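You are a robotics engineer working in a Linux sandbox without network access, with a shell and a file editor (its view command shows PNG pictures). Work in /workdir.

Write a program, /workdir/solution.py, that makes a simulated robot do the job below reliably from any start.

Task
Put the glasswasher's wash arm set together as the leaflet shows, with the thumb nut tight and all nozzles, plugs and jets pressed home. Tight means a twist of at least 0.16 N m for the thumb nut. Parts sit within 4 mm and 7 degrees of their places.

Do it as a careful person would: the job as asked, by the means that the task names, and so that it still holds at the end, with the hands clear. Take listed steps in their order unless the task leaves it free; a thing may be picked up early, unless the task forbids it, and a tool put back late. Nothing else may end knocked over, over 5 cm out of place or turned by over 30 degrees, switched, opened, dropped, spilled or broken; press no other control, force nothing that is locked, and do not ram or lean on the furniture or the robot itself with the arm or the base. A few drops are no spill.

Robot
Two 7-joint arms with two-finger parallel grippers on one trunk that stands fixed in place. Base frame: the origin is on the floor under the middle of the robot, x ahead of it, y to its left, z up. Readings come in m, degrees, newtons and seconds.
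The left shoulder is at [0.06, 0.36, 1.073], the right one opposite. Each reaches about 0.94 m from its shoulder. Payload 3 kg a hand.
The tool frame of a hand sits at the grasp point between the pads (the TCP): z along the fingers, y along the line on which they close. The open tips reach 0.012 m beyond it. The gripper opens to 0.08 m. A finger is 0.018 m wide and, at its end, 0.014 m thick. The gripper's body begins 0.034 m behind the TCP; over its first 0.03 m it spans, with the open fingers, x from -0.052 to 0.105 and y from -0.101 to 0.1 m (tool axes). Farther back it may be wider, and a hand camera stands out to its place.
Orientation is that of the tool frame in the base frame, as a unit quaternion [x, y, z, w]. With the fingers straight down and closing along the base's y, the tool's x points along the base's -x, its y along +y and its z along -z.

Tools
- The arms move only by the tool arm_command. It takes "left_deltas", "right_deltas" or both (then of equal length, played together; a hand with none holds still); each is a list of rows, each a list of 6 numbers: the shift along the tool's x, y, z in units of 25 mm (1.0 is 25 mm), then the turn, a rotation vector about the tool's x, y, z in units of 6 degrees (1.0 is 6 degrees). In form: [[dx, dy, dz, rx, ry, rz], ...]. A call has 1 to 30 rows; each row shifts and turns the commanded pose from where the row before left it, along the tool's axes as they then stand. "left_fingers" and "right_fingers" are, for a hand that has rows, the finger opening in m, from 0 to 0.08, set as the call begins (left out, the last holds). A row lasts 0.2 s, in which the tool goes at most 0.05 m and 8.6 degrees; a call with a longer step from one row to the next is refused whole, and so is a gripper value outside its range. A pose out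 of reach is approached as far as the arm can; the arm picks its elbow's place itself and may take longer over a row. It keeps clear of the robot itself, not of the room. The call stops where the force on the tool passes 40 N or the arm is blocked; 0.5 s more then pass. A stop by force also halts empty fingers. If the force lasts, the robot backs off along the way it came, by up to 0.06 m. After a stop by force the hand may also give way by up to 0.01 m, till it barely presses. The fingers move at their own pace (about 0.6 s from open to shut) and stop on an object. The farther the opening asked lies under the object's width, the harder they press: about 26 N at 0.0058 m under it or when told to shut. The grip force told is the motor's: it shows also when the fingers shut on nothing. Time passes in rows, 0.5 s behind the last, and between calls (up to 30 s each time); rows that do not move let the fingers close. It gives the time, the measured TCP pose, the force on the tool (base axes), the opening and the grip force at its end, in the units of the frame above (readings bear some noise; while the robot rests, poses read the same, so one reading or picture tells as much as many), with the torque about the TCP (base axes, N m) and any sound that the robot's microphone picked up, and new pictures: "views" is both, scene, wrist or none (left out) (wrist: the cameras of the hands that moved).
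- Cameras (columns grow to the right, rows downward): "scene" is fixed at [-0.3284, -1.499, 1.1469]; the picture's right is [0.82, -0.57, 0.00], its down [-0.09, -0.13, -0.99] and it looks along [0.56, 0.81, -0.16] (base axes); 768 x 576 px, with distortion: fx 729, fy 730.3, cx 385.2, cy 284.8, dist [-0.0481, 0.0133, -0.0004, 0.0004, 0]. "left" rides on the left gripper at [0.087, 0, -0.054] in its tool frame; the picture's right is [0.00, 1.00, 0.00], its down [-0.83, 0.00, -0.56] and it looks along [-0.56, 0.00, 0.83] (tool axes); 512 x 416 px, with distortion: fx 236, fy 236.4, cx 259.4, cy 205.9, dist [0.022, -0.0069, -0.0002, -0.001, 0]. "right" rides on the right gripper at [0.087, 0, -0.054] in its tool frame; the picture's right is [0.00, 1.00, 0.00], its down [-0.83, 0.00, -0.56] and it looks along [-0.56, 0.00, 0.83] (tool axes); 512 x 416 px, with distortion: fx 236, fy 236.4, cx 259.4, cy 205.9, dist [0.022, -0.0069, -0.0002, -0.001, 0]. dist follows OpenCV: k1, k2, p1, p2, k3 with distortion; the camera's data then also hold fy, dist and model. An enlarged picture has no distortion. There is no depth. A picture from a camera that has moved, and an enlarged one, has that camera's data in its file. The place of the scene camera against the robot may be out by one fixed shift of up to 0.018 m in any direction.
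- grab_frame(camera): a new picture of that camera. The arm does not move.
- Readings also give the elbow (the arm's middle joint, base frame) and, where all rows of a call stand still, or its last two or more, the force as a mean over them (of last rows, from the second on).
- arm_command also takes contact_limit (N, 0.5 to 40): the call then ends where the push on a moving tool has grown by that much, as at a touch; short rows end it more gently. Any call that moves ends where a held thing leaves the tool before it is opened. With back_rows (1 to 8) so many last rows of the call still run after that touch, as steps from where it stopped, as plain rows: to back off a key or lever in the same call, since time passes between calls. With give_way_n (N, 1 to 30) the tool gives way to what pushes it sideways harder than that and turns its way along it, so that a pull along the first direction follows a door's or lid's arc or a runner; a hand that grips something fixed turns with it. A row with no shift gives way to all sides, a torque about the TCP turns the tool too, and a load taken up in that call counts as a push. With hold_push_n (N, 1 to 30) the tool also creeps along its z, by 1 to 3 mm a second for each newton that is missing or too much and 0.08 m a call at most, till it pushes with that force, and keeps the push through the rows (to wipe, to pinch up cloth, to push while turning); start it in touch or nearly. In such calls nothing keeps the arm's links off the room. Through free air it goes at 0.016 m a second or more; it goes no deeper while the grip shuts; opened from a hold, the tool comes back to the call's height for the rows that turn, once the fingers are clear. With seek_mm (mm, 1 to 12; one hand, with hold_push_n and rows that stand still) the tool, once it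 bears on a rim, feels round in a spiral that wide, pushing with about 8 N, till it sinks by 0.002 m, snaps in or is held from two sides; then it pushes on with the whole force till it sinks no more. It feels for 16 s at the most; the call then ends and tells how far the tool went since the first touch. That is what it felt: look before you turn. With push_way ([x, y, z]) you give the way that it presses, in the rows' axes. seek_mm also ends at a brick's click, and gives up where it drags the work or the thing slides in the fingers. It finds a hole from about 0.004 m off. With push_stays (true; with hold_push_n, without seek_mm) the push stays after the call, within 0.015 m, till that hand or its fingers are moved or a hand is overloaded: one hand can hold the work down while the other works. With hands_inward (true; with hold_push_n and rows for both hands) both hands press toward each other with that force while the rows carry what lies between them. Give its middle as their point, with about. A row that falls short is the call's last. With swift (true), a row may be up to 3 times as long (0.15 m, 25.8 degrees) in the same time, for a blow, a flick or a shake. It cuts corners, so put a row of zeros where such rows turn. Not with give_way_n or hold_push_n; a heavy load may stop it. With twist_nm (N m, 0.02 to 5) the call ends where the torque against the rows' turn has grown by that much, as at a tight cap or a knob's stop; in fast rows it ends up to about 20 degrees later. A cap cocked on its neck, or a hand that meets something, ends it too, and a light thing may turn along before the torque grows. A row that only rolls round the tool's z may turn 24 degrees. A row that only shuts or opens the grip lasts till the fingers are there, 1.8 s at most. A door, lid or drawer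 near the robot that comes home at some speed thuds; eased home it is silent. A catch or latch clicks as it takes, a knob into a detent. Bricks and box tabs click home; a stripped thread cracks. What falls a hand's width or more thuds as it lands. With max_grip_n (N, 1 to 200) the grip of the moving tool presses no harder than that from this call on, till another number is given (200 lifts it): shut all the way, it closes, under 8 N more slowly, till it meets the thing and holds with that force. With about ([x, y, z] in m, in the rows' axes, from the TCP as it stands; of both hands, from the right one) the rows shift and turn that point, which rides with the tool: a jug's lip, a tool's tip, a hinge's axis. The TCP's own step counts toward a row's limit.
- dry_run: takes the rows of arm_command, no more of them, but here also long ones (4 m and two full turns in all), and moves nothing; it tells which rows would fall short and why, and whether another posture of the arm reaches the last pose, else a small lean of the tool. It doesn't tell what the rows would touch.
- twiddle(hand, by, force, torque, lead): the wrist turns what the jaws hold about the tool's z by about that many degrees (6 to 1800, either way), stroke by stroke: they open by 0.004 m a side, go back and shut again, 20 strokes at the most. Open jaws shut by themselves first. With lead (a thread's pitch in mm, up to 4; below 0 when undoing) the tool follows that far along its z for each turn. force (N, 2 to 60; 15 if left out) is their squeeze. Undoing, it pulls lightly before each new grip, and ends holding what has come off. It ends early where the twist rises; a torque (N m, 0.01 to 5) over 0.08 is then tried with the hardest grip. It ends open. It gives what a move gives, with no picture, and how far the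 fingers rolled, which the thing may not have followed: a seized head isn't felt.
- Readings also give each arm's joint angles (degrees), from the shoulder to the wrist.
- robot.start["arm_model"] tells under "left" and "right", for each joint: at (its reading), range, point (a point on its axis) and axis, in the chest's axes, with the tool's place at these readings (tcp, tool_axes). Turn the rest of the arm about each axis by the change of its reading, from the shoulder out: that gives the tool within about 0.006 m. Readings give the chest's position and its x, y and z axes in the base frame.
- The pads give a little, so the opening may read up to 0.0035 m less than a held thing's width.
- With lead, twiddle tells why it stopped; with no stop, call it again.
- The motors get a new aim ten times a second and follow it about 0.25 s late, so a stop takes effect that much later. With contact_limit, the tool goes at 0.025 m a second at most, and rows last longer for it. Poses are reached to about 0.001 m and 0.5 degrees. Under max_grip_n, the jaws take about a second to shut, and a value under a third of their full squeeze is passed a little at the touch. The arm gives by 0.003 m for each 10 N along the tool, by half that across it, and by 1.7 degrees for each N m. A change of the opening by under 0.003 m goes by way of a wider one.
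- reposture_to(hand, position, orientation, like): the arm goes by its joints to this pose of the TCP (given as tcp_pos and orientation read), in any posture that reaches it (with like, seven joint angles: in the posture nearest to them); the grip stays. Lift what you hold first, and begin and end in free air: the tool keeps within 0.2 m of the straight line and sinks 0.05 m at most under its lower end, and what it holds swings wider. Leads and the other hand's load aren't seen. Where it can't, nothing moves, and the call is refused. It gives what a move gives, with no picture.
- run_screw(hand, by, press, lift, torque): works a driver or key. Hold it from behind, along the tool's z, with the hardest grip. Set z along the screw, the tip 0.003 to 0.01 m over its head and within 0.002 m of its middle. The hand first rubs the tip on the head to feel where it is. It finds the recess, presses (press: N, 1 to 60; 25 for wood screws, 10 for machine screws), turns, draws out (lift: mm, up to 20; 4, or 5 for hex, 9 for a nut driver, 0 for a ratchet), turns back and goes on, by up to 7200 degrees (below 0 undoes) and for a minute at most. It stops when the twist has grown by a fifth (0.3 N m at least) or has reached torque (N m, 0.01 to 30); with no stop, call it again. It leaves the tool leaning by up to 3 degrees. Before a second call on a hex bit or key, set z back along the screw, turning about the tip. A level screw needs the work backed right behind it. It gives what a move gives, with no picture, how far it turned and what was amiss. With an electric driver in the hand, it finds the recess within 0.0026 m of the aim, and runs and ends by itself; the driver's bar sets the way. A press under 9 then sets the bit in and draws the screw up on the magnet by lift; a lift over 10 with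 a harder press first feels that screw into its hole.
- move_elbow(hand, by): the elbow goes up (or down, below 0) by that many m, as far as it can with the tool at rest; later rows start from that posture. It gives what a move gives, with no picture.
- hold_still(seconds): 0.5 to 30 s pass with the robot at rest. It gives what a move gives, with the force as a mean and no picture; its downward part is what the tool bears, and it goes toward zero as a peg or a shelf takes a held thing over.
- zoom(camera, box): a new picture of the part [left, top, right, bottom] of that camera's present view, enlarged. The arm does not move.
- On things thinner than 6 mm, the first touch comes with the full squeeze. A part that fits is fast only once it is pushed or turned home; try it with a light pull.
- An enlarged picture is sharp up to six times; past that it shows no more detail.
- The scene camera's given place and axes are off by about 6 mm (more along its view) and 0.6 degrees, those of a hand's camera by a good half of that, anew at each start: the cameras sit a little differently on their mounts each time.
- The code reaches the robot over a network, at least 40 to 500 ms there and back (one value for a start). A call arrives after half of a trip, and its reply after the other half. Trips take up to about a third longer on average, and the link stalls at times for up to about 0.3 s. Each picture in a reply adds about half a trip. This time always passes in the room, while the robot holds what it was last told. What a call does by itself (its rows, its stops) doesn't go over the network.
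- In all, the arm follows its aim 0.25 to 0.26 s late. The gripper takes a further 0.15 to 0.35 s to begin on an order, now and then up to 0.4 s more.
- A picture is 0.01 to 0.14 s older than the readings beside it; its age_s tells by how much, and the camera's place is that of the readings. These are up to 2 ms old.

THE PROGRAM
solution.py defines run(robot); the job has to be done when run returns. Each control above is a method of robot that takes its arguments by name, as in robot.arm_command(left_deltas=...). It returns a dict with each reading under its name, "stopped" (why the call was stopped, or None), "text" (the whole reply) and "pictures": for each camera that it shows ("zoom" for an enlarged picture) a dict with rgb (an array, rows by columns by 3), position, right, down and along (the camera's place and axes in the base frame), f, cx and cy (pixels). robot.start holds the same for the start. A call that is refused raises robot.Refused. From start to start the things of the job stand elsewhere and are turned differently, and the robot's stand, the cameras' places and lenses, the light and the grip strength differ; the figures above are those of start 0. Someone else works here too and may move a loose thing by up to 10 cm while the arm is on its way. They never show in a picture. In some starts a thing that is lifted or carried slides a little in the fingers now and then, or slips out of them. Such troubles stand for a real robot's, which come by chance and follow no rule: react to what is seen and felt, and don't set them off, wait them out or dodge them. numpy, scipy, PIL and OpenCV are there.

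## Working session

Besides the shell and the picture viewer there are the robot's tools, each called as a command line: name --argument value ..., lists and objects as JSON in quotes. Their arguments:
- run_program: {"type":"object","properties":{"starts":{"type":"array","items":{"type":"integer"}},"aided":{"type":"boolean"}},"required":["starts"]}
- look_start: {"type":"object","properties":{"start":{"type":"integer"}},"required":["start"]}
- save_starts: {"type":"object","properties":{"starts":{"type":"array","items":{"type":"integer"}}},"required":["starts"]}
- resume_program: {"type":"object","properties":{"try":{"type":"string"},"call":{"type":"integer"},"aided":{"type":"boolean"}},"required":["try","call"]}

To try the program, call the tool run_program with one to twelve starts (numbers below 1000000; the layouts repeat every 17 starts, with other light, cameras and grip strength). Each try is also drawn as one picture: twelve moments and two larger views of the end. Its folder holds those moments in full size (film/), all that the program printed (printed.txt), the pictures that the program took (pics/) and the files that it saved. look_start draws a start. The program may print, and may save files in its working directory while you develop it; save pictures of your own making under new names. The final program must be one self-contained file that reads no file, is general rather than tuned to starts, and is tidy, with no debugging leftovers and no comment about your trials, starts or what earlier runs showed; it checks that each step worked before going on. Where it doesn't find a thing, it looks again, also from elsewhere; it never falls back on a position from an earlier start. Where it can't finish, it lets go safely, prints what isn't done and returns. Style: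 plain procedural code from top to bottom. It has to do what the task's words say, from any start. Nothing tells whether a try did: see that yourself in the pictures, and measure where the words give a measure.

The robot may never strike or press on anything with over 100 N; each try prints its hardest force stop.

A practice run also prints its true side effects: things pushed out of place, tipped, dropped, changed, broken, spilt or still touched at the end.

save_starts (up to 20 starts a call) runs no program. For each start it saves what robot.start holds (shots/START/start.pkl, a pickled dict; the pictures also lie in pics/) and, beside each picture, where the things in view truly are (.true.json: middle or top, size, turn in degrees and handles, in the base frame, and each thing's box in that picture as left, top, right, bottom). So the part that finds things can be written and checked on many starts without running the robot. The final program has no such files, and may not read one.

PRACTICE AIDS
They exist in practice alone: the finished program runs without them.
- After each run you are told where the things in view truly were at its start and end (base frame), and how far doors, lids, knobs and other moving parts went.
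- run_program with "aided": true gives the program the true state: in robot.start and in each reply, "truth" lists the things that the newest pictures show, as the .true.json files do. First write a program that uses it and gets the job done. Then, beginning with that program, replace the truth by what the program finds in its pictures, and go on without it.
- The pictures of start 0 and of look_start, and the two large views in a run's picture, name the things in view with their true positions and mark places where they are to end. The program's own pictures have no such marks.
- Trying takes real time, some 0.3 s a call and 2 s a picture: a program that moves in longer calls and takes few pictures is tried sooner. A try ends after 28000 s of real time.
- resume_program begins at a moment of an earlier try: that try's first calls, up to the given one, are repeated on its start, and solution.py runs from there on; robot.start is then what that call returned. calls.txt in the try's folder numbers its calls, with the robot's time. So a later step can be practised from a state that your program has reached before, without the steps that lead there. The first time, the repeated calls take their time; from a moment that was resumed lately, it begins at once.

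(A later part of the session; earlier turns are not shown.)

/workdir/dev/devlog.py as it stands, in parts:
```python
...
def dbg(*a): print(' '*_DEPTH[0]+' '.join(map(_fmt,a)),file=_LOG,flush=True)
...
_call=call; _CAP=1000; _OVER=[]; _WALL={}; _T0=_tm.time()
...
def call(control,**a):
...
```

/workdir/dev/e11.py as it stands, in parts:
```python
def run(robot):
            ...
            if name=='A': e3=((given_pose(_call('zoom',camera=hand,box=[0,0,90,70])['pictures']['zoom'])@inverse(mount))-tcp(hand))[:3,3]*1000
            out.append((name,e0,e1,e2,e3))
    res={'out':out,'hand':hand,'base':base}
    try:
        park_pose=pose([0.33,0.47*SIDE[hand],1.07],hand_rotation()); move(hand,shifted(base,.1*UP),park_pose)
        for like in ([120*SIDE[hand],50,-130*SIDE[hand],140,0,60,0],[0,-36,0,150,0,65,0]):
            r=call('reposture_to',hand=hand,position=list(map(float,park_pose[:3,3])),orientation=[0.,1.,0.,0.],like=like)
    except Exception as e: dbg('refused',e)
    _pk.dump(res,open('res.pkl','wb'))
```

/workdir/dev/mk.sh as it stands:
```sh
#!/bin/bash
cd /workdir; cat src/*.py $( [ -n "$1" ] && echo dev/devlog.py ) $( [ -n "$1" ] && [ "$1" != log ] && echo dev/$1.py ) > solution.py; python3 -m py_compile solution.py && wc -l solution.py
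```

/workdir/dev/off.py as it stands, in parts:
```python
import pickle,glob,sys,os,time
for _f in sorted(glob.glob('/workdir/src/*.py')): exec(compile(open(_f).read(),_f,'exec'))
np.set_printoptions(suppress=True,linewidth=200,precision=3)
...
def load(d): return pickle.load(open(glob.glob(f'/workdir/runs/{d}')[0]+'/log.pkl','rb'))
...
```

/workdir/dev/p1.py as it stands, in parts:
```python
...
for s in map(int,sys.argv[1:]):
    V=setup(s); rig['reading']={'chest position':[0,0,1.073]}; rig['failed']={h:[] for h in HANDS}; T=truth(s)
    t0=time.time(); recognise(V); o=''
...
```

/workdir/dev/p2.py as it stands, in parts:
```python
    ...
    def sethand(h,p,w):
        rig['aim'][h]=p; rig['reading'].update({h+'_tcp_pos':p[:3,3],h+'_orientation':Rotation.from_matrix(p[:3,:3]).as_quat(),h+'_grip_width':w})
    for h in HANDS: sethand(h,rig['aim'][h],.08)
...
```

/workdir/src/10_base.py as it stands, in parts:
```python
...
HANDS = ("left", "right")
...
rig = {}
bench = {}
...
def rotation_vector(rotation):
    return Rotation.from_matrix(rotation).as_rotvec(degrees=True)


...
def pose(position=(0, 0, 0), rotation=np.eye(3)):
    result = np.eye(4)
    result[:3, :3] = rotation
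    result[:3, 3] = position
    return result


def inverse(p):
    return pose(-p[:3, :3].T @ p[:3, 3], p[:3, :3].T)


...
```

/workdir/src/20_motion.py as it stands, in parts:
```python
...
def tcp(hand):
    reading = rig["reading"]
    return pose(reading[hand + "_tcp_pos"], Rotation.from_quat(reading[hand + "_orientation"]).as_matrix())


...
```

```bash
cd /workdir; cat > dev/a12c.py <<'E'
import pickle,glob,re,numpy as np,sys
np.set_printoptions(precision=1,suppress=True,linewidth=200)
src=''.join(open(f).read() for f in sorted(glob.glob('/workdir/src/*.py')))
exp=open('/workdir/dev/e11.py').read().replace("_pk.dump(res,open('res.pkl','wb'))","return res").replace("_call(","call(")
exp=re.sub(r"mount=inverse.*","",exp); exp=re.sub(r"if name=='A': e3=.*","",exp)
for s in range(6):
  real=pickle.load(open(f'/workdir/runs/012_start{s}/res.pkl','rb'))
  st=pickle.load(open(f'/workdir/shots/{s}/start.pkl','rb'))
  for dec in (2,3,9):
    G={}; exec(src+exp,G); G['dbg']=lambda *a:None
    R=G['Rotation']
    class Fake:
        def __init__(s_):
            s_.start=st; s_.P={h:G['pose'](st[h+'_tcp_pos'],R.from_quat(st[h+'_orientation']).as_matrix()) for h in G['HANDS']}
        def rep(s_):
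            d={'stopped':None,'text':'','chest position':st['chest position']}
            for h,P in s_.P.items(): d[h+'_tcp_pos']=P[:3,3]; d[h+'_orientation']=R.from_matrix(P[:3,:3]).as_quat()
            return d
        def hold_still(s_,**k): return s_.rep()
        def arm_command(s_,**k):
            for h in s_.P:
                for r in k.get(h+'_deltas',[]):
                    r=np.round(r,dec); s_.P[h]=s_.P[h]@G['pose'](r[:3]*.025,R.from_rotvec(r[3:]*6,degrees=True).as_matrix())
            return s_.rep()
    res=G['run'](Fake())
    if not np.allclose(res['base'],real['base'],atol=1e-3): print(s,'base differs',res['base'][:3,3],real['base'][:3,3]); break
    a=np.array([[x[2],x[3]] for x in res['out']])[:24]; b=np.array([[x[2],x[3]] for x in real['out']])[:24]
    print(s,dec,'model z',a[::3,0,2],'real z',b[::3,0,2],'resid sd',np.round((a-b).reshape(-1,6).std(0),2).tolist())
E
python3 dev/a12c.py
```

```text
0 2 model z [ 1.   1.3  2.5  2.8  3.7  4.8  5.1 -0.9] real z [0.5 1.9 1.8 1.4 3.2 3.8 5.3 5.1] resid sd [0.63, 0.96, 2.46, 0.15, 0.14, 0.23]
0 3 model z [-0.   0.   0.1  0.1  0.1  0.2  0.2  0.3] real z [0.5 1.9 1.8 1.4 3.2 3.8 5.3 5.1] resid sd [0.47, 0.69, 1.4, 0.15, 0.14, 0.22]
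0 9 model z [-0. -0.  0.  0.  0.  0.  0.  0.] real z [0.5 1.9 1.8 1.4 3.2 3.8 5.3 5.1] resid sd [0.44, 0.69, 1.49, 0.15, 0.14, 0.22]
1 base differs [ 0.6 -0.1  0.9] [0.6 0.  0.9]
2 base differs [ 0.6 -0.   0.9] [ 0.6 -0.   0.9]
3 2 model z [ 0.3 -0.   0.4 -0.2 -0.5 -0.5 -0.9 -0.5] real z [ 0.2 -0.2 -1.3 -1.2 -2.2 -2.8 -3.5 -4.4] resid sd [0.57, 0.71, 1.0, 0.2, 0.18, 0.08]
3 3 model z [0.1 0.1 0.3 0.4 0.5 0.7 0.7 0.9] real z [ 0.2 -0.2 -1.3 -1.2 -2.2 -2.8 -3.5 -4.4] resid sd [0.4, 0.44, 1.62, 0.18, 0.16, 0.08]
3 9 model z [0. 0. 0. 0. 0. 0. 0. 0.] real z [ 0.2 -0.2 -1.3 -1.2 -2.2 -2.8 -3.5 -4.4] resid sd [0.39, 0.45, 1.34, 0.18, 0.16, 0.08]
4 2 model z [ 1.6  1.9  3.2  3.4  4.2  5.5 -0.2  1.1] real z [-0.1  0.4  2.   1.7  2.7  2.3  3.9  4.3] resid sd [0.96, 0.5, 2.56, 0.16, 0.14, 0.13]
4 3 model z [-0.   0.   0.1  0.1  0.1  0.2  0.2  0.3] real z [-0.1  0.4  2.   1.7  2.7  2.3  3.9  4.3] resid sd [0.42, 0.56, 1.38, 0.15, 0.12, 0.12]
4 9 model z [-0. -0.  0.  0.  0.  0.  0.  0.] real z [-0.1  0.4  2.   1.7  2.7  2.3  3.9  4.3] resid sd [0.42, 0.54, 1.47, 0.15, 0.12, 0.12]
5 base differs [ 0.6 -0.   0.9] [0.5 0.1 0.9]
```

```bash
cd /workdir; cat > dev/e12.py <<'E'
def run(robot):
    rig.update(robot=robot, reading=robot.start, correction={}, lens={}, mount={}, white={}, snaps=0, failed={hand: [] for hand in HANDS})
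    bench.update(things=[], surveys=0)
    _call("hold_still", seconds=0.5)
    hand='right'
    def do(tag,rows,**o):
        a=tcp(hand); _call('arm_command',right_deltas=rows,**o); d=inverse(a)@tcp(hand)
        t=np.sum(rows,axis=0)*[25,25,25,6,6,6]
        dbg(tag,'asked',np.round(t,2).tolist(),'got',np.round(np.r_[d[:3,3]*1000,rotation_vector(d[:3,:3])],2).tolist())
    Z=[0.]*6
    do('settle',[[0,0,-.4,0,0,0],Z])
    for v in (.004,.006,.014,-.004,-.006,-.014,.0045,.0045):
        do('all',[[v,v,v,v,v,v]]*30)
    for v in (.024,-.024):
        do('z',[[0,0,v,0,0,0]]*30)
    for o in ({},{'contact_limit':3}):
        a=tcp(hand)
        for k in range(8):
            do('down',[[0,0,.04,0,0,0]]*4,**o)
            do('up',[[0,0,-.16,0,0,0]])
        dbg('drift',o.keys(),(inverse(a)@tcp(hand))[:3,3]*1000)
    a=tcp(hand)
    for k in range(6):
        do('down',[[0,0,.032,0,0,0]]*5,contact_limit=3)
        do('up',[[0,0,-.16,0,0,0]])
    dbg('drift 032',(inverse(a)@tcp(hand))[:3,3]*1000)
E
dev/mk.sh e12
```

```text
2259 solution.py
```

run_program --starts '[0]' --aided true

```text
start 0: the program ran to its end; ended at 135 s after 56 calls; force stops 0; side effects: none; picture: runs/013_start0/film.png
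truly, at the start (base frame, m): spindle hub middle [0.661, -0.055, 0.787], turned 34.0 degrees; intake strainer middle [0.855, 0.247, 0.75], turned 2.0 degrees; bearing ring middle [0.626, 0.432, 0.744], turned -178.0 degrees; bearing ring middle [0.474, 0.189, 0.744], turned 14.0 degrees; wash arm middle [0.571, 0.384, 0.767], turned -100.0 degrees; rinse arm middle [0.522, -0.036, 0.747], turned -89.0 degrees; thumb nut middle [0.754, 0.288, 0.758], turned 165.0 degrees; wash nozzle middle [0.6, -0.196, 0.752], turned -45.0 degrees; wash nozzle middle [0.548, -0.371, 0.756], turned 87.0 degrees; wash nozzle middle [0.565, -0.405, 0.756], turned -89.0 degrees; wash nozzle middle [0.875, -0.356, 0.752], turned 99.0 degrees; wash nozzle middle [0.511, -0.428, 0.756], turned -43.0 degrees; wash nozzle middle [0.718, -0.371, 0.756], turned -43.0 degrees; flushing plug middle [0.693, -0.206, 0.751], turned -31.0 degrees; flushing plug middle [0.499, -0.188, 0.751], turned -36.0 degrees; rinse jet middle [0.727, -0.435, 0.755], turned 135.0 degrees
truly, at the end (base frame, m): spindle hub middle [0.661, -0.055, 0.787], turned 34.0 degrees; intake strainer middle [0.855, 0.247, 0.75], turned 2.0 degrees; bearing ring middle [0.626, 0.432, 0.744], turned -178.0 degrees; bearing ring middle [0.474, 0.189, 0.744], turned 14.0 degrees; wash arm middle [0.571, 0.384, 0.767], turned -100.0 degrees; rinse arm middle [0.522, -0.036, 0.747], turned -89.0 degrees; thumb nut middle [0.754, 0.288, 0.758], turned 165.0 degrees; wash nozzle middle [0.6, -0.196, 0.752], turned -45.0 degrees; wash nozzle middle [0.548, -0.371, 0.756], turned 87.0 degrees; wash nozzle middle [0.565, -0.405, 0.756], turned -89.0 degrees; wash nozzle middle [0.875, -0.356, 0.752], turned 99.0 degrees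; wash nozzle middle [0.511, -0.428, 0.756], turned -43.0 degrees; wash nozzle middle [0.718, -0.371, 0.756], turned -43.0 degrees; flushing plug middle [0.693, -0.206, 0.751], turned -31.0 degrees; flushing plug middle [0.499, -0.188, 0.751], turned -36.0 degrees; rinse jet middle [0.727, -0.435, 0.755], turned 135.0 degrees
```

```bash
cd /workdir; ls runs | tail -2; cat runs/013_start0/log.txt | cut -c1-200
```

```text
012_start5
013_start0
settle asked (0.0, 0.0, -10.0, 0.0, 0.0, 0.0) got (-0.3, 0.0, -9.5, 0.0, 0.0, 0.0)
all asked (3.0, 3.0, 3.0, 0.72, 0.72, 0.72) got (3.1, 2.6, 2.6, 0.69, 0.46, 0.34)
all asked (4.5, 4.5, 4.5, 1.08, 1.08, 1.08) got (3.4, 4.11, 2.88, 1.26, 1.26, 1.37)
all asked (10.5, 10.5, 10.5, 2.52, 2.52, 2.52) got (11.18, 11.79, 12.44, 2.41, 2.53, 2.52)
all asked (-3.0, -3.0, -3.0, -0.72, -0.72, -0.72) got (-2.8, -3.99, -3.91, -0.91, -0.45, -0.59)
all asked (-4.5, -4.5, -4.5, -1.08, -1.08, -1.08) got (-3.09, -2.88, -2.93, -0.91, -1.27, -1.37)
all asked (-10.5, -10.5, -10.5, -2.52, -2.52, -2.52) got (-11.22, -10.96, -11.71, -2.64, -2.29, -2.07)
all asked (3.38, 3.38, 3.38, 0.81, 0.81, 0.81) got (3.0, 1.68, 2.82, 1.03, 0.69, 0.35)
all asked (3.38, 3.38, 3.38, 0.81, 0.81, 0.81) got (3.09, 3.91, 2.79, 0.91, 0.58, 1.03)
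z asked (0.0, 0.0, 18.0, 0.0, 0.0, 0.0) got (-0.66, 0.08, 17.6, 0.0, 0.0, 0.0)
z asked (0.0, 0.0, -18.0, 0.0, 0.0, 0.0) got (0.54, -0.36, -17.19, 0.0, 0.0, 0.0)
down asked (0.0, 0.0, 4.0, 0.0, 0.0, 0.0) got (0.11, -0.1, 3.41, 0.0, 0.0, 0.0)
up asked (0.0, 0.0, -4.0, 0.0, 0.0, 0.0) got (0.2, -0.14, -4.09, 0.0, 0.0, 0.0)
down asked (0.0, 0.0, 4.0, 0.0, 0.0, 0.0) got (-0.43, 0.58, 5.37, 0.0, 0.0, 0.0)
up asked (0.0, 0.0, -4.0, 0.0, 0.0, 0.0) got (0.11, -0.04, -4.3, 0.0, 0.0, 0.0)
down asked (0.0, 0.0, 4.0, 0.0, 0.0, 0.0) got (0.07, -0.88, 3.83, 0.0, 0.0, 0.0)
up asked (0.0, 0.0, -4.0, 0.0, 0.0, 0.0) got (-1.19, 0.11, -4.04, 0.0, 0.0, 0.0)
down asked (0.0, 0.0, 4.0, 0.0, 0.0, 0.0) got (0.91, 0.09, 3.52, 0.0, 0.0, 0.0)
up asked (0.0, 0.0, -4.0, 0.0, 0.0, 0.0) got (0.18, -0.0, -3.1, 0.0, 0.0, 0.0)
down asked (0.0, 0.0, 4.0, 0.0, 0.0, 0.0) got (0.1, 0.22, 3.9, 0.0, 0.0, 0.0)
up asked (0.0, 0.0, -4.0, 0.0, 0.0, 0.0) got (-0.17, 0.47, -4.32, 0.0, 0.0, 0.0)
down asked (0.0, 0.0, 4.0, 0.0, 0.0, 0.0) got (0.18, -0.58, 4.13, 0.0, 0.0, 0.0)
up asked (0.0, 0.0, -4.0, 0.0, 0.0, 0.0) got (0.1, -0.13, -4.0, 0.0, 0.0, 0.0)
down asked (0.0, 0.0, 4.0, 0.0, 0.0, 0.0) got (-0.77, 1.04, 3.75, 0.0, 0.0, 0.0)
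up asked (0.0, 0.0, -4.0, 0.0, 0.0, 0.0) got (0.76, -1.24, -3.64, 0.0, 0.0, 0.0)
down asked (0.0, 0.0, 4.0, 0.0, 0.0, 0.0) got (-0.76, 1.34, 3.64, 0.0, 0.0, 0.0)
up asked (0.0, 0.0, -4.0, 0.0, 0.0, 0.0) got (0.1, -0.54, -4.28, 0.0, 0.0, 0.0)
drift dict_keys([]) [-0.4888, 0.2071, -0.2194]
down asked (0.0, 0.0, 4.0, 0.0, 0.0, 0.0) got (0.09, 0.34, 4.4, 0.0, 0.0, 0.0)
up asked (0.0, 0.0, -4.0, 0.0, 0.0, 0.0) got (-0.11, -0.1, -3.4, 0.0, 0.0, 0.0)
down asked (0.0, 0.0, 4.0, 0.0, 0.0, 0.0) got (-0.52, -1.38, 3.23, 0.0, 0.0, 0.0)
up asked (0.0, 0.0, -4.0, 0.0, 0.0, 0.0) got (0.54, 1.15, -4.23, 0.0, 0.0, 0.0)
down asked (0.0, 0.0, 4.0, 0.0, 0.0, 0.0) got (-0.2, 0.34, 4.09, 0.0, 0.0, 0.0)
up asked (0.0, 0.0, -4.0, 0.0, 0.0, 0.0) got (0.4, -0.34, -4.08, 0.0, 0.0, 0.0)
down asked (0.0, 0.0, 4.0, 0.0, 0.0, 0.0) got (-0.2, 0.14, 4.09, 0.0, 0.0, 0.0)
up asked (0.0, 0.0, -4.0, 0.0, 0.0, 0.0) got (0.0, -0.23, -4.2, 0.0, 0.0, 0.0)
down asked (0.0, 0.0, 4.0, 0.0, 0.0, 0.0) got (-0.0, 0.23, 4.2, 0.0, 0.0, 0.0)
up asked (0.0, 0.0, -4.0, 0.0, 0.0, 0.0) got (0.41, -0.25, -4.39, 0.0, 0.0, 0.0)
down asked (0.0, 0.0, 4.0, 0.0, 0.0, 0.0) got (-0.23, 0.17, 5.19, 0.0, 0.0, 0.0)
up asked (0.0, 0.0, -4.0, 0.0, 0.0, 0.0) got (0.21, -0.14, -4.19, 0.0, 0.0, 0.0)
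down asked (0.0, 0.0, 4.0, 0.0, 0.0, 0.0) got (-0.28, -0.1, 3.0, 0.0, 0.0, 0.0)
up asked (0.0, 0.0, -4.0, 0.0, 0.0, 0.0) got (-0.73, -0.58, -3.1, 0.0, 0.0, 0.0)
down asked (0.0, 0.0, 4.0, 0.0, 0.0, 0.0) got (0.64, 0.98, 3.19, 0.0, 0.0, 0.0)
up asked (0.0, 0.0, -4.0, 0.0, 0.0, 0.0) got (0.01, 0.07, -4.01, 0.0, 0.0, 0.0)
drift dict_keys(['contact_limit']) [0.0136, 0.2933, -0.2093]
down asked (0.0, 0.0, 4.0, 0.0, 0.0, 0.0) got (0.36, -0.87, 4.54, 0.0, 0.0, 0.0)
up asked (0.0, 0.0, -4.0, 0.0, 0.0, 0.0) got (0.41, -0.04, -4.19, 0.0, 0.0, 0.0)
down asked (0.0, 0.0, 4.0, 0.0, 0.0, 0.0) got (-0.49, 0.64, 4.07, 0.0, 0.0, 0.0)
up asked (0.0, 0.0, -4.0, 0.0, 0.0, 0.0) got (0.01, -0.03, -4.1, 0.0, 0.0, 0.0)
down asked (0.0, 0.0, 4.0, 0.0, 0.0, 0.0) got (-0.11, -0.07, 3.9, 0.0, 0.0, 0.0)
up asked (0.0, 0.0, -4.0, 0.0, 0.0, 0.0) got (0.3, -0.13, -3.99, 0.0, 0.0, 0.0)
down asked (0.0, 0.0, 4.0, 0.0, 0.0, 0.0) got (0.11, 0.1, 3.4, 0.0, 0.0, 0.0)
up asked (0.0, 0.0, -4.0, 0.0, 0.0, 0.0) got (-0.12, -0.09, -3.1, 0.0, 0.0, 0.0)
down asked (0.0, 0.0, 4.0, 0.0, 0.0, 0.0) got (-0.31, 0.14, 4.19, 0.0, 0.0, 0.0)
up asked (0.0, 0.0, -4.0, 0.0, 0.0, 0.0) got (0.01, -0.14, -4.5, 0.0, 0.0, 0.0)
down asked (0.0, 0.0, 4.0, 0.0, 0.0, 0.0) got (0.2, -0.19, 3.51, 0.0, 0.0, 0.0)
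up asked (0.0, 0.0, -4.0, 0.0, 0.0, 0.0) got (-0.39, 1.12, -3.05, 0.0, 0.0, 0.0)
drift 032 [-0.0065, 0.4223, 0.6868]
```

```bash
cd /workdir; cat src/60_find.py src/65_survey.py
```

```text
# ---------------------------------------------------------------- telling things by their colour and outline

HUES = {"nozzle": (195, 250), "plug": (-20, 18), "jet": (26, 116), "tray": (116, 170)}
GRID = 2 * MM


def hsv(view):
    if "hsv" not in view:
        view["hsv"] = cv2.cvtColor(smooth(view) * rig["white"][view["hand"]] / 255, cv2.COLOR_RGB2HSV)
    return np.moveaxis(view["hsv"], -1, 0)


def coloured(view, kind):
    """Which pixels have the colour of this kind of thing."""
    hue, saturation, value = hsv(view)
    if kind in HUES:
        low, high = HUES[kind]
        return (np.abs(wrap(hue - (low + high) / 2)) < (high - low) / 2) & (saturation > 0.28) & (value > 0.06)
    if kind in ("nut", "strainer"):
        span = int(0.09 * view["f"] / (view["camera"][2, 3] - bench["table"]))
        return (saturation < 0.25) & (value < 0.75 * cv2.blur(value, (span, span)))
    return saturation < 0.2


def cover(view, bodies):
    """The pixels that these convex bodies, each given by its points, cover in a view."""
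    mask = np.zeros(view["rgb"].shape[:2], np.uint8)
    for body in bodies:
        corners = cv2.convexHull(np.round(project(view, body) * 16).astype(np.int32))
        cv2.fillConvexPoly(mask, corners, 1, shift=4)
    return mask > 0


def bodies_of(shape, place):
    rings = [circle(*ring, 2 * MM) for ring in shape["profile"]]
    bodies = [corners_of(box[None]) for box in shape["boxes"]] + [np.vstack(pair) for pair in zip(rings, rings[1:])]
    return [apply(place, body) for body in bodies]


def grown(mask, pixels):
    return cv2.dilate(mask.astype(np.uint8), np.ones((2 * pixels + 1, 2 * pixels + 1))) > 0


def middle_pixel(mask):
    return np.argwhere(mask).mean(axis=0)[::-1]


def hidden(view, things):
    """The pixels that show the fingers, their load, the leaflet or one of these things, but for the hub's foot."""
    bodies = [bench["leaflet"]]
    for shape, place in view["in front"]:
        bodies += bodies_of(shape, place)
    for thing in things:
        bodies += bodies_of(SHAPES[thing["kind"]], thing["place"])[3 * (thing["kind"] == "hub"):]
    return grown(cover(view, bodies), 4) | (view["rgb"].max(axis=-1) == 0)


def rested(kind, middle, rotation):
    """The pose of a thing, turned like this, that rests on the floor under this middle."""
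    position = middle - rotation @ bounds(kind).mean(axis=0)
    position[2] = floor_at(middle) - (skin(kind) @ rotation[2]).min()
    return pose(position, rotation)


def attitude(place):
    return "upright" if place[2, 2] > 0.75 else "upside down" if place[2, 2] < -0.75 else "lying"


def on_table(points, margin=0.0):
    local = apply(inverse(bench["station"]), points)
    return (local[..., 0] > margin - 0.22) & (local[..., 0] < 0.42 - margin) & (np.abs(local[..., 1]) < 0.62 - margin)


def patches(view, kind, known):
    """The patches of a view that have the colour and about the size of this kind of small part."""
    mask = cv2.medianBlur(np.uint8(coloured(view, kind) & ~hidden(view, known)), 3)
    count, labels, stats, middles = cv2.connectedComponentsWithStats(cv2.morphologyEx(mask, cv2.MORPH_CLOSE, np.ones((3, 3))))
    low, high = bounds(kind)
    found = []
    for label in range(1, count):
        point = at_height(view, middles[label], bench["table"] + 0.014)
        scale = view["f"] / apply(inverse(view["camera"]), point)[2]
        if on_table(point) and 0.3 < stats[label, 4] / ((high - low)[0] * scale) ** 2 < 5:
            corner = np.maximum(middles[label] - 0.03 * scale, 0).astype(int)
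            window = tuple(slice(start, start + int(0.06 * scale)) for start in corner[::-1])
            own = binary_fill_holes(labels[window] == label)
            if own.any():
                found.append({"point": point, "mask": own, "rgb": own, "f": view["f"], "camera": view["camera"],
                              "middle": view["middle"] - corner})
    return found


def lay_onto(kind, rotation, patch):
    """Where a part that rests turned like this must be to make the patch, and how well the outlines then agree."""
    place = rested(kind, patch["point"], rotation)
    for _ in range(2):
        drawn = cover(patch, bodies_of(SHAPES[kind], place))
        if not drawn.any():
            return place, 0.0
        here, there = at_height(patch, [middle_pixel(drawn), middle_pixel(patch["mask"])], patch["point"][2])
        place = rested(kind, apply(place, bounds(kind).mean(axis=0)) + there - here, rotation)
    drawn = cover(patch, bodies_of(SHAPES[kind], place))
    return place, (drawn & patch["mask"]).sum() / (drawn | patch["mask"]).sum()


def resting_poses(kind, seen):
    """The ways a small part may rest, with how well each explains these patches of it. The best comes first."""
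    rotations = [np.eye(3), turn([1, 0, 0], 180)] + [turn(UP, yaw) @ turn([0, 1, 0], 90) for yaw in range(0, 360, 12)]
    poses = []
    for rotation in rotations:
        places, agreements = zip(*[lay_onto(kind, rotation, patch) for patch in seen])
        poses.append((np.mean(agreements) + 0.04 * rotation[2, 2].clip(0), places[0]))
    return sorted(poses, key=first, reverse=True)


def find_small(kind, views, known):
    """Nozzles, plugs, jets or the nut, as a list of (how sure, pose)."""
    found = [patch for view in views for patch in patches(view, kind, known)]
    found.sort(key=lambda patch: np.linalg.norm(patch["point"] - patch["camera"][:3, 3]))
    results = []
    while found:
        same = [np.linalg.norm(patch["point"] - found[0]["point"]) < 0.015 for patch in found]
        results.append(resting_poses(kind, list(itertools.compress(found, same))[:3])[0])
        found = list(itertools.compress(found, np.logical_not(same)))
    return results


def edges_from_above(views, height, known):
    """A grid over the bench at this height, with the views' edges on it and the share of green."""
    xs, ys = np.meshgrid(np.arange(-0.24, 0.44, GRID), np.arange(-0.7, 0.7, GRID))
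    grid = np.dstack([xs, ys, np.full(xs.shape, height)]) + bench["station"][:3, 3]
    total, weights = 0, 1e-4
    for view in views:
        pixels = project(view, grid)
        free = sample(np.float32(~hidden(view, known)), pixels) > 0.99
        weight = free * np.exp(-((grid - view["camera"][:3, 3])[..., :2] ** 2).sum(axis=-1, keepdims=True) / 0.22 ** 2)
        layers = [edge_field(sample(smooth(view), pixels)), sample(np.float32(coloured(view, "tray")), pixels)]
        total, weights = total + weight * np.dstack(layers), weights + weight
    return grid, cv2.GaussianBlur(np.float32(total / weights), (0, 0), 1.2)


def likely_spots(kind, roll, views, known, count):
    """Where the edges of a part's upper face best match the edges seen from above, as a list of poses."""
    points, ways = (vectors @ turn([1, 0, 0], roll).T for vectors in outline(SHAPES[kind], 5 * UP, 1 * MM))
    points -= [0, points[:, 1].mean(), min(points[:, 2].min(), 0)]
    top = {"hub": 12 * MM, "wash arm": 16 * MM, "nut": 25.8 * MM}.get(kind, points[:, 2].max())
    grid, layers = edges_from_above(views, top + (6 if kind in ARMS else 2) * MM, known)
    on_top = (np.abs(points[:, 2] - top) < 1.5 * MM) & (np.abs(ways[:, 2]) < 0.1)
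    points, ways = points[on_top], ways[on_top]
    reach = int(np.linalg.norm(points[:, :2], axis=1).max() / GRID) + 2
    layers = cv2.copyMakeBorder(layers, reach, reach, reach, reach, cv2.BORDER_CONSTANT)
    best, yaws = np.full(grid.shape[:2], -1.0), np.zeros(grid.shape[:2])
    for yaw in range(0, 180, 2) if kind in ARMS else [0]:
        kernel = np.zeros((2 * reach + 1, 2 * reach + 1, 3), np.float32)
        wx, wy, _ = (ways @ turn(UP, yaw).T).T
        for share, values in ((1, [wy * wy - wx * wx, -2 * wx * wy, 0 * wx]), (0.75, [0 * wx, 0 * wx, 0 * wx - 0.15])):
            columns, rows, _ = np.round(points * share @ turn(UP, yaw).T / GRID).astype(int).T + reach
            np.add.at(kernel, (rows, columns), np.transpose(values) / len(points))
        score = cv2.matchTemplate(layers, kernel, cv2.TM_CCORR)
        yaws[score > best] = yaw
        best = np.maximum(best, score)
    best[~on_table(grid)] = -1
    spots = []
    for _ in range(count):
        at = np.unravel_index(best.argmax(), best.shape)
        spots.append(rested(kind, grid[at], turn(UP, yaws[at]) @ turn([1, 0, 0], roll)))
        best[np.linalg.norm(grid - grid[at], axis=-1) < 0.02 + reach * GRID / 3] = -1
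    return spots


def nearest(views, point, count=2):
    return sorted(views, key=lambda view: np.linalg.norm(view["camera"][:3, 3] - point))[:count]


def colour_match(kind, place, view):
    """How well (0 to 1) a part's outline, put at this place, is filled with its colour. Of a peg, its head counts."""
    drawn = cover(view, bodies_of(SHAPES[kind], place)[3 * (kind in PEGS):])
    enough = 0.8 if kind in (*ARMS, "hub") else 0.45
    return min(coloured(view, kind)[drawn].mean() / enough, 1) if drawn.any() else 0.0


def rolled(kind, place, degrees):
    middle = pose([0, 0, section_of(kind)[1] / 2])
    return place @ middle @ pose(rotation=turn([1, 0, 0], degrees)) @ inverse(middle)


def edge_support(shape, place, views):
    """The share of a shape's edges, put at this place, that the views show."""
    return refine(shape, place, views, np.full(6, 1e-6), np.eye(3), (), place)[1]


def fit_arm(kind, spot, rolls, views):
    """How sure it is that an arm lies near this spot, rolled by about one of these angles, and its pose."""
    axes = turn(UP, bearing(spot[:3, 0]))
    best = (None, -1)
    for roll in rolls:
        start = rolled(kind, shifted(spot, 4 * MM * UP), roll)
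        best = max(best, fit(SHAPES[kind], start, views, (8, 6, 8), (18, 3, 2), axes), key=second)
        if best[1] > 0.87:
            break
    lines = SHAPES[kind]["lines"]
    ends = dict(SHAPES[kind], rims=[], lines=lines[np.abs(lines[:, :, 0].mean(axis=1)) > 0.1])
    return best[1] * min(edge_support(ends, best[0], views) / 0.5, 1), best[0]


def find_large(kind, views, known):
    """The hub, the arms, the strainer, the rings or the nut, as a list of (how sure, pose)."""
    results = []
    for roll in (0, 90) if kind == "rinse arm" else (0,):
        for spot in likely_spots(kind, roll, views, known, 2 * COUNTS[kind] + 1):
            near = nearest(views, spot[:3, 3])
            if kind in ARMS:
                sure, place = fit_arm(kind, spot, (0,) if roll else (0, 35, -35), near)
            else:
                spot[2, 3] = bench["table"] if kind == "hub" else spot[2, 3]
                sure, place = max((fit(SHAPES[kind], spot, [view], (5, 5, 0), 0)[::-1] for view in near), key=first)
            results.append((sure * colour_match(kind, place, near[0]), place))
            if sum(sure > 0.78 for sure, _ in results) == COUNTS[kind]:
                return results
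    return results


# ---------------------------------------------------------------- looking round the bench

def tray_in(view):
    """The pose of the green tray on this hand's side, going by its outline and its known size, or None."""
    green = cv2.morphologyEx(np.uint8(coloured(view, "tray")), cv2.MORPH_OPEN, np.ones((3, 3)))
    span = int(view["f"] / 22)
    count, labels, stats, middles = cv2.connectedComponentsWithStats(
        cv2.morphologyEx(green, cv2.MORPH_CLOSE, np.ones((span, span))))
    eye, guess = view["camera"][:3, 3], shoulder(view["hand"])[2] - 0.32
    ours = [label for label in range(1, count) if stats[label, 4] > (0.2 * view["f"]) ** 2
            and at_height(view, middles[label], guess)[1] * SIDE[view["hand"]] > 0.05]
    if not ours:
        return None
    points = at_height(view, np.argwhere(labels == max(ours, key=lambda label: stats[label, 4]))[:, ::-1], guess)
    middle, size, angle = cv2.minAreaRect(np.float32(points[:, :2] / MM))
    scale = 2 * TRAY_HALF.sum() / (sum(size) * MM)
    return pose(eye + (np.array([*middle, guess / MM]) * MM - eye) * scale - TRAY_RIM * UP, turn(UP, wrap(angle, 90)))


def look_down_on(hand, point):
    """Takes the hand's camera high above this point of the table."""
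    rotation = hand_rotation(0, -10)
    eye = point + [-0.09, 0, 0.48]
    go(hand, pose(eye - rotation @ rig["mount"][hand][:3, 3], rotation))


def views_from_above(shift):
    """Each hand looks down on its tray, and then on the middle of the bench."""
    views = []
    for hand in sorted(HANDS, key=lambda hand: SIDE[hand] * tcp(hand)[1, 3]):
        look_down_on(hand, bench["trays"][hand][:3, 3] + shift)
    for hand in HANDS:
        views.append(look_over(hand))
        look_down_on(hand, bench["station"][:3, 3] + shift + [-0.02, 0.05 * SIDE[hand], 0])
        views.append(look_over(hand))
        look_down_on(hand, bench["trays"][hand][:3, 3] + shift)
    return views


def others_near(thing):
    """The shapes and places of the things that may hide part of this one."""
    near = [other for other in standing(but=thing) if distance(other["place"], thing["place"]) < 0.16]
    return [(SHAPES[other["kind"]], other["place"]) for other in near]


def note_spin(arm, place):
    """Notes the turn of the two arms, which the saddle keeps together."""
    wash = mounted("wash arm")[0]
    put_at(wash, wash["place"] @ pose(rotation=turn(UP, wrap(bearing(place[:3, 0]) - bearing(arm["place"][:3, 0])))))


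def follow_arm(arm, view, spin, tilt):
    """Finds a mounted arm, which may have turned and tilted by so many degrees. Notes the turn and returns its pose."""
    place, support = fit(SHAPES[arm["kind"]], arm["place"], [view], (1.5, 1, 0.5), (tilt / 2, tilt, spin),
                         arm["place"][:3, :3], others_near(arm))
    if support < 0.42:
        raise Trouble(f"the {arm['kind']} is not where it was")
    note_spin(arm, place)
    return place


def empty_holes(kind):
    """The seats for this kind of peg that are still to be filled, as (arm, pose). Inner ones come first."""
    holes = []
    for arm, x, side in itertools.product(mounted(HOLES[kind][0]), HOLES[kind][1], (-1, 1)):
        seat = arm["place"] @ pose([side * x * MM, 0, section_of(arm["kind"])[1] - stem_of(kind)])
        if all(distance(seat, peg["place"]) > 0.01 for peg in mounted(kind)):
            holes.append((arm, seat))
    return holes


def shows(view, thing):
    """Whether a loose thing's middle lies in a view, and not behind the hub or what is on it."""
    screens = [other for other in standing() if other.get("on") or other["kind"] == "hub"]
    return sample(np.float32(~hidden(view, screens)), project(view, middle_of(thing))[None, None]).item() > 0.5


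def still_there(thing, views):
    """Whether a loose thing may be taken to be where it was. Pegs in plain sight are rather looked for anew."""
    kind = thing["kind"]
    views = [view for view in nearest(views, middle_of(thing), 3) if shows(view, thing)]
    for view in views if kind not in PEGS else ():
        place, support = fit(SHAPES[kind], thing["place"], [view], (3, 3, 1), 1, blockers=others_near(thing))
        if support * colour_match(kind, place, view) > 0.6:
            return True
    return not views


def recheck_hub(hub, views):
    """Notes where the hub is now, how its arms are turned and which pegs have come to stand in their holes."""
    sure, place = max(find_large("hub", views, []), key=first)
    if sure > 0.4 and distance(place, hub["place"]) > 5 * MM:
        put_at(hub, place)
    hub["measured"] = False
    near = nearest(views, hub["place"][:3, 3])
    for wash in mounted("wash arm"):
        starts = [wash["place"] @ pose(rotation=turn(UP, spin)) for spin in (0, 45, -45, 90)]
        fits = [fit(SHAPES["wash arm"], start, near, (2, 2, 1), (0, 0, 24), blockers=others_near(wash)) for start in starts]
        note_spin(wash, max(fits, key=second)[0])
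    for kind in PEGS:
        for arm, seat in empty_holes(kind):
            if any(colour_match(kind, seat, view) == 1 for view in near):
                bench["things"].append({"kind": kind, "place": seat, "on": arm})


def recognise(views):
    """Brings up to date what is known of the hub and of all loose parts."""
    for hub in things_of("hub"):
        recheck_hub(hub, views)
    for thing in standing():
        if thing["kind"] != "hub" and not thing.get("on") and not still_there(thing, views):
            forget(thing)
    for kind, count in COUNTS.items():
        for find in (find_small,) if kind in PEGS else (find_large, find_small) if kind == "nut" else (find_large,):
            missing = count - len(things_of(kind))
            found = sorted(find(kind, views, standing()), key=first, reverse=True) if missing > 0 else []
            bench["things"] += [{"kind": kind, "place": place} for sure, place in found[:missing]
                                if sure > (0.6 if kind in ARMS else 0.5)]


def missing_parts():
    return [kind for kind, count in COUNTS.items() if len(things_of(kind)) < count]


def survey():
    """Looks the bench over, from up to three sets of places until every part is accounted for."""
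    for _ in range(3):
        bench["surveys"] += 1
        views = views_from_above(0.05 * level(137 * bench["surveys"]) * (bench["surveys"] > 1))
        if not bench["things"]:
            trays = {view["hand"]: (view, tray_in(view)) for view in views[::2]}
            furnish({hand: bench["trays"][hand] if tray is None else fit(TRAY, tray, [view], (6, 6, 8), (0, 0, 1))[0]
                     for hand, (view, tray) in trays.items()})
        recognise(views)
        if not missing_parts():
            return


def free_spots(near):
    """Spots on the table and the trays, as (cost, point). Roomy ones near this point and far from the edge come first."""
    xs, ys = np.meshgrid(np.arange(-0.15, 0.3, 0.025), np.arange(-0.55, 0.56, 0.025))
    spots = apply(bench["station"], np.column_stack([xs.ravel(), ys.ravel(), np.zeros(xs.size)]))
    spots[:, 2] = floor_at(spots)
    rooms = KDTree(obstacles()[:, :2]).query(spots[:, :2])[0]
    costs = 4 * np.clip(1 - rooms / 0.07, 0, 1) ** 2 + 2 * np.linalg.norm(spots - near, axis=1)
    costs += 1.5 * (~on_table(spots, 0.13) & (spots[:, 2] == bench["table"]))
    for hub in things_of("hub"):
        costs += 30 * np.clip(0.21 - np.linalg.norm(spots - hub["place"][:3, 3], axis=1), 0, 1)
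    return sorted(zip(costs[rooms > 0.03], spots[rooms > 0.03]), key=first)


def feel_height(hand, tool, leeway):
    """Lowers the fingertips until they touch, and lifts them again. Returns how far above this pose that was."""
    move(hand, shifted(tool, -leeway * UP), pace=1 * MM, contact_limit=3)
    if force(hand)[2] < 1.5:
        move(hand, shifted(tool, -leeway * UP), pace=1 * MM, contact_limit=3)
    height = (tcp(hand) - tool)[2, 3]
    lift_hand(hand, 0.05)
    if height < 1.5 * MM - leeway:
        raise Trouble("the fingertips felt nothing where they should have")
    return height


def feel_table():
    """Takes the table's height from a light touch of the fingertips."""
    hand, points = "left", obstacles()
    spots = free_spots(bench["trays"][hand][:3, 3] * [0.8, 1, 1])[:12]
    tools = [pose(spot + 12 * MM * UP, hand_rotation(yaw)) for _, spot in spots for yaw in (0, -45)]
    tool = min(tools, key=lambda tool: effort(hand, tool, 0.01, points))
    travel(hand, shifted(tool, 14 * MM * UP), 0.01)
    error = feel_height(hand, tool, 10 * MM) * UP
    furnish({side: shifted(tray, error) for side, tray in bench["trays"].items()})
    for thing in bench["things"]:
        thing["place"] = shifted(thing["place"], error)


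def measure_hub():
    """Finds the hub's axis closely, from two opposite sides, so that the camera's errors cancel."""
    if not things_of("hub"):
        raise Trouble("the hub is not to be seen")
    hub = things_of("hub")[0]
    middle = hub["place"][:3, 3]
    hand = min(HANDS, key=lambda hand: np.linalg.norm(shoulder(hand) - middle) + bool(load_of(hand)))
    views = []
    for side in (-1, 1):
        yaw = bearing(middle - shoulder(hand)) - 20 * SIDE[hand] + 85 * side
        travel(hand, pose(middle + 0.17 * UP, hand_rotation(yaw)))
        views.append(look(hand, apply(hub["place"], [*circle(0.075, 0.012), SPINDLE_TOP * UP]), 6 * MM))
    start = pose([*middle[:2], bench["table"]])
    place, support = fit(SHAPES["hub"], start, views, (6, 6, 0), 0, blockers=others_near(hub))
    if support < 0.38:
        raise Trouble("the hub is not where it was")
    put_at(hub, place)
    hub["measured"] = True


def get_ready():
    """Calibrates the hand cameras and finds the two trays."""
    trays = {}
    for hand in HANDS:
        for ahead, across in ((0.36, 0.27), (0.42, 0.36), (0.3, 0.2)):
            outlook = pose([ahead, across * SIDE[hand], shoulder(hand)[2] + 0.09], hand_rotation())
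            move(hand, shifted(tcp(hand), max(outlook[2, 3] - tcp(hand)[2, 3], 0) * UP), outlook, rest=2, fingers=0.08)
            trays[hand] = tray_in(look_wide(hand)) if calibrate(hand) else None
            if trays[hand] is not None:
                break
        else:
            raise Trouble(f"the {hand} camera does not see its fingers and its tray")
    furnish(trays)
```

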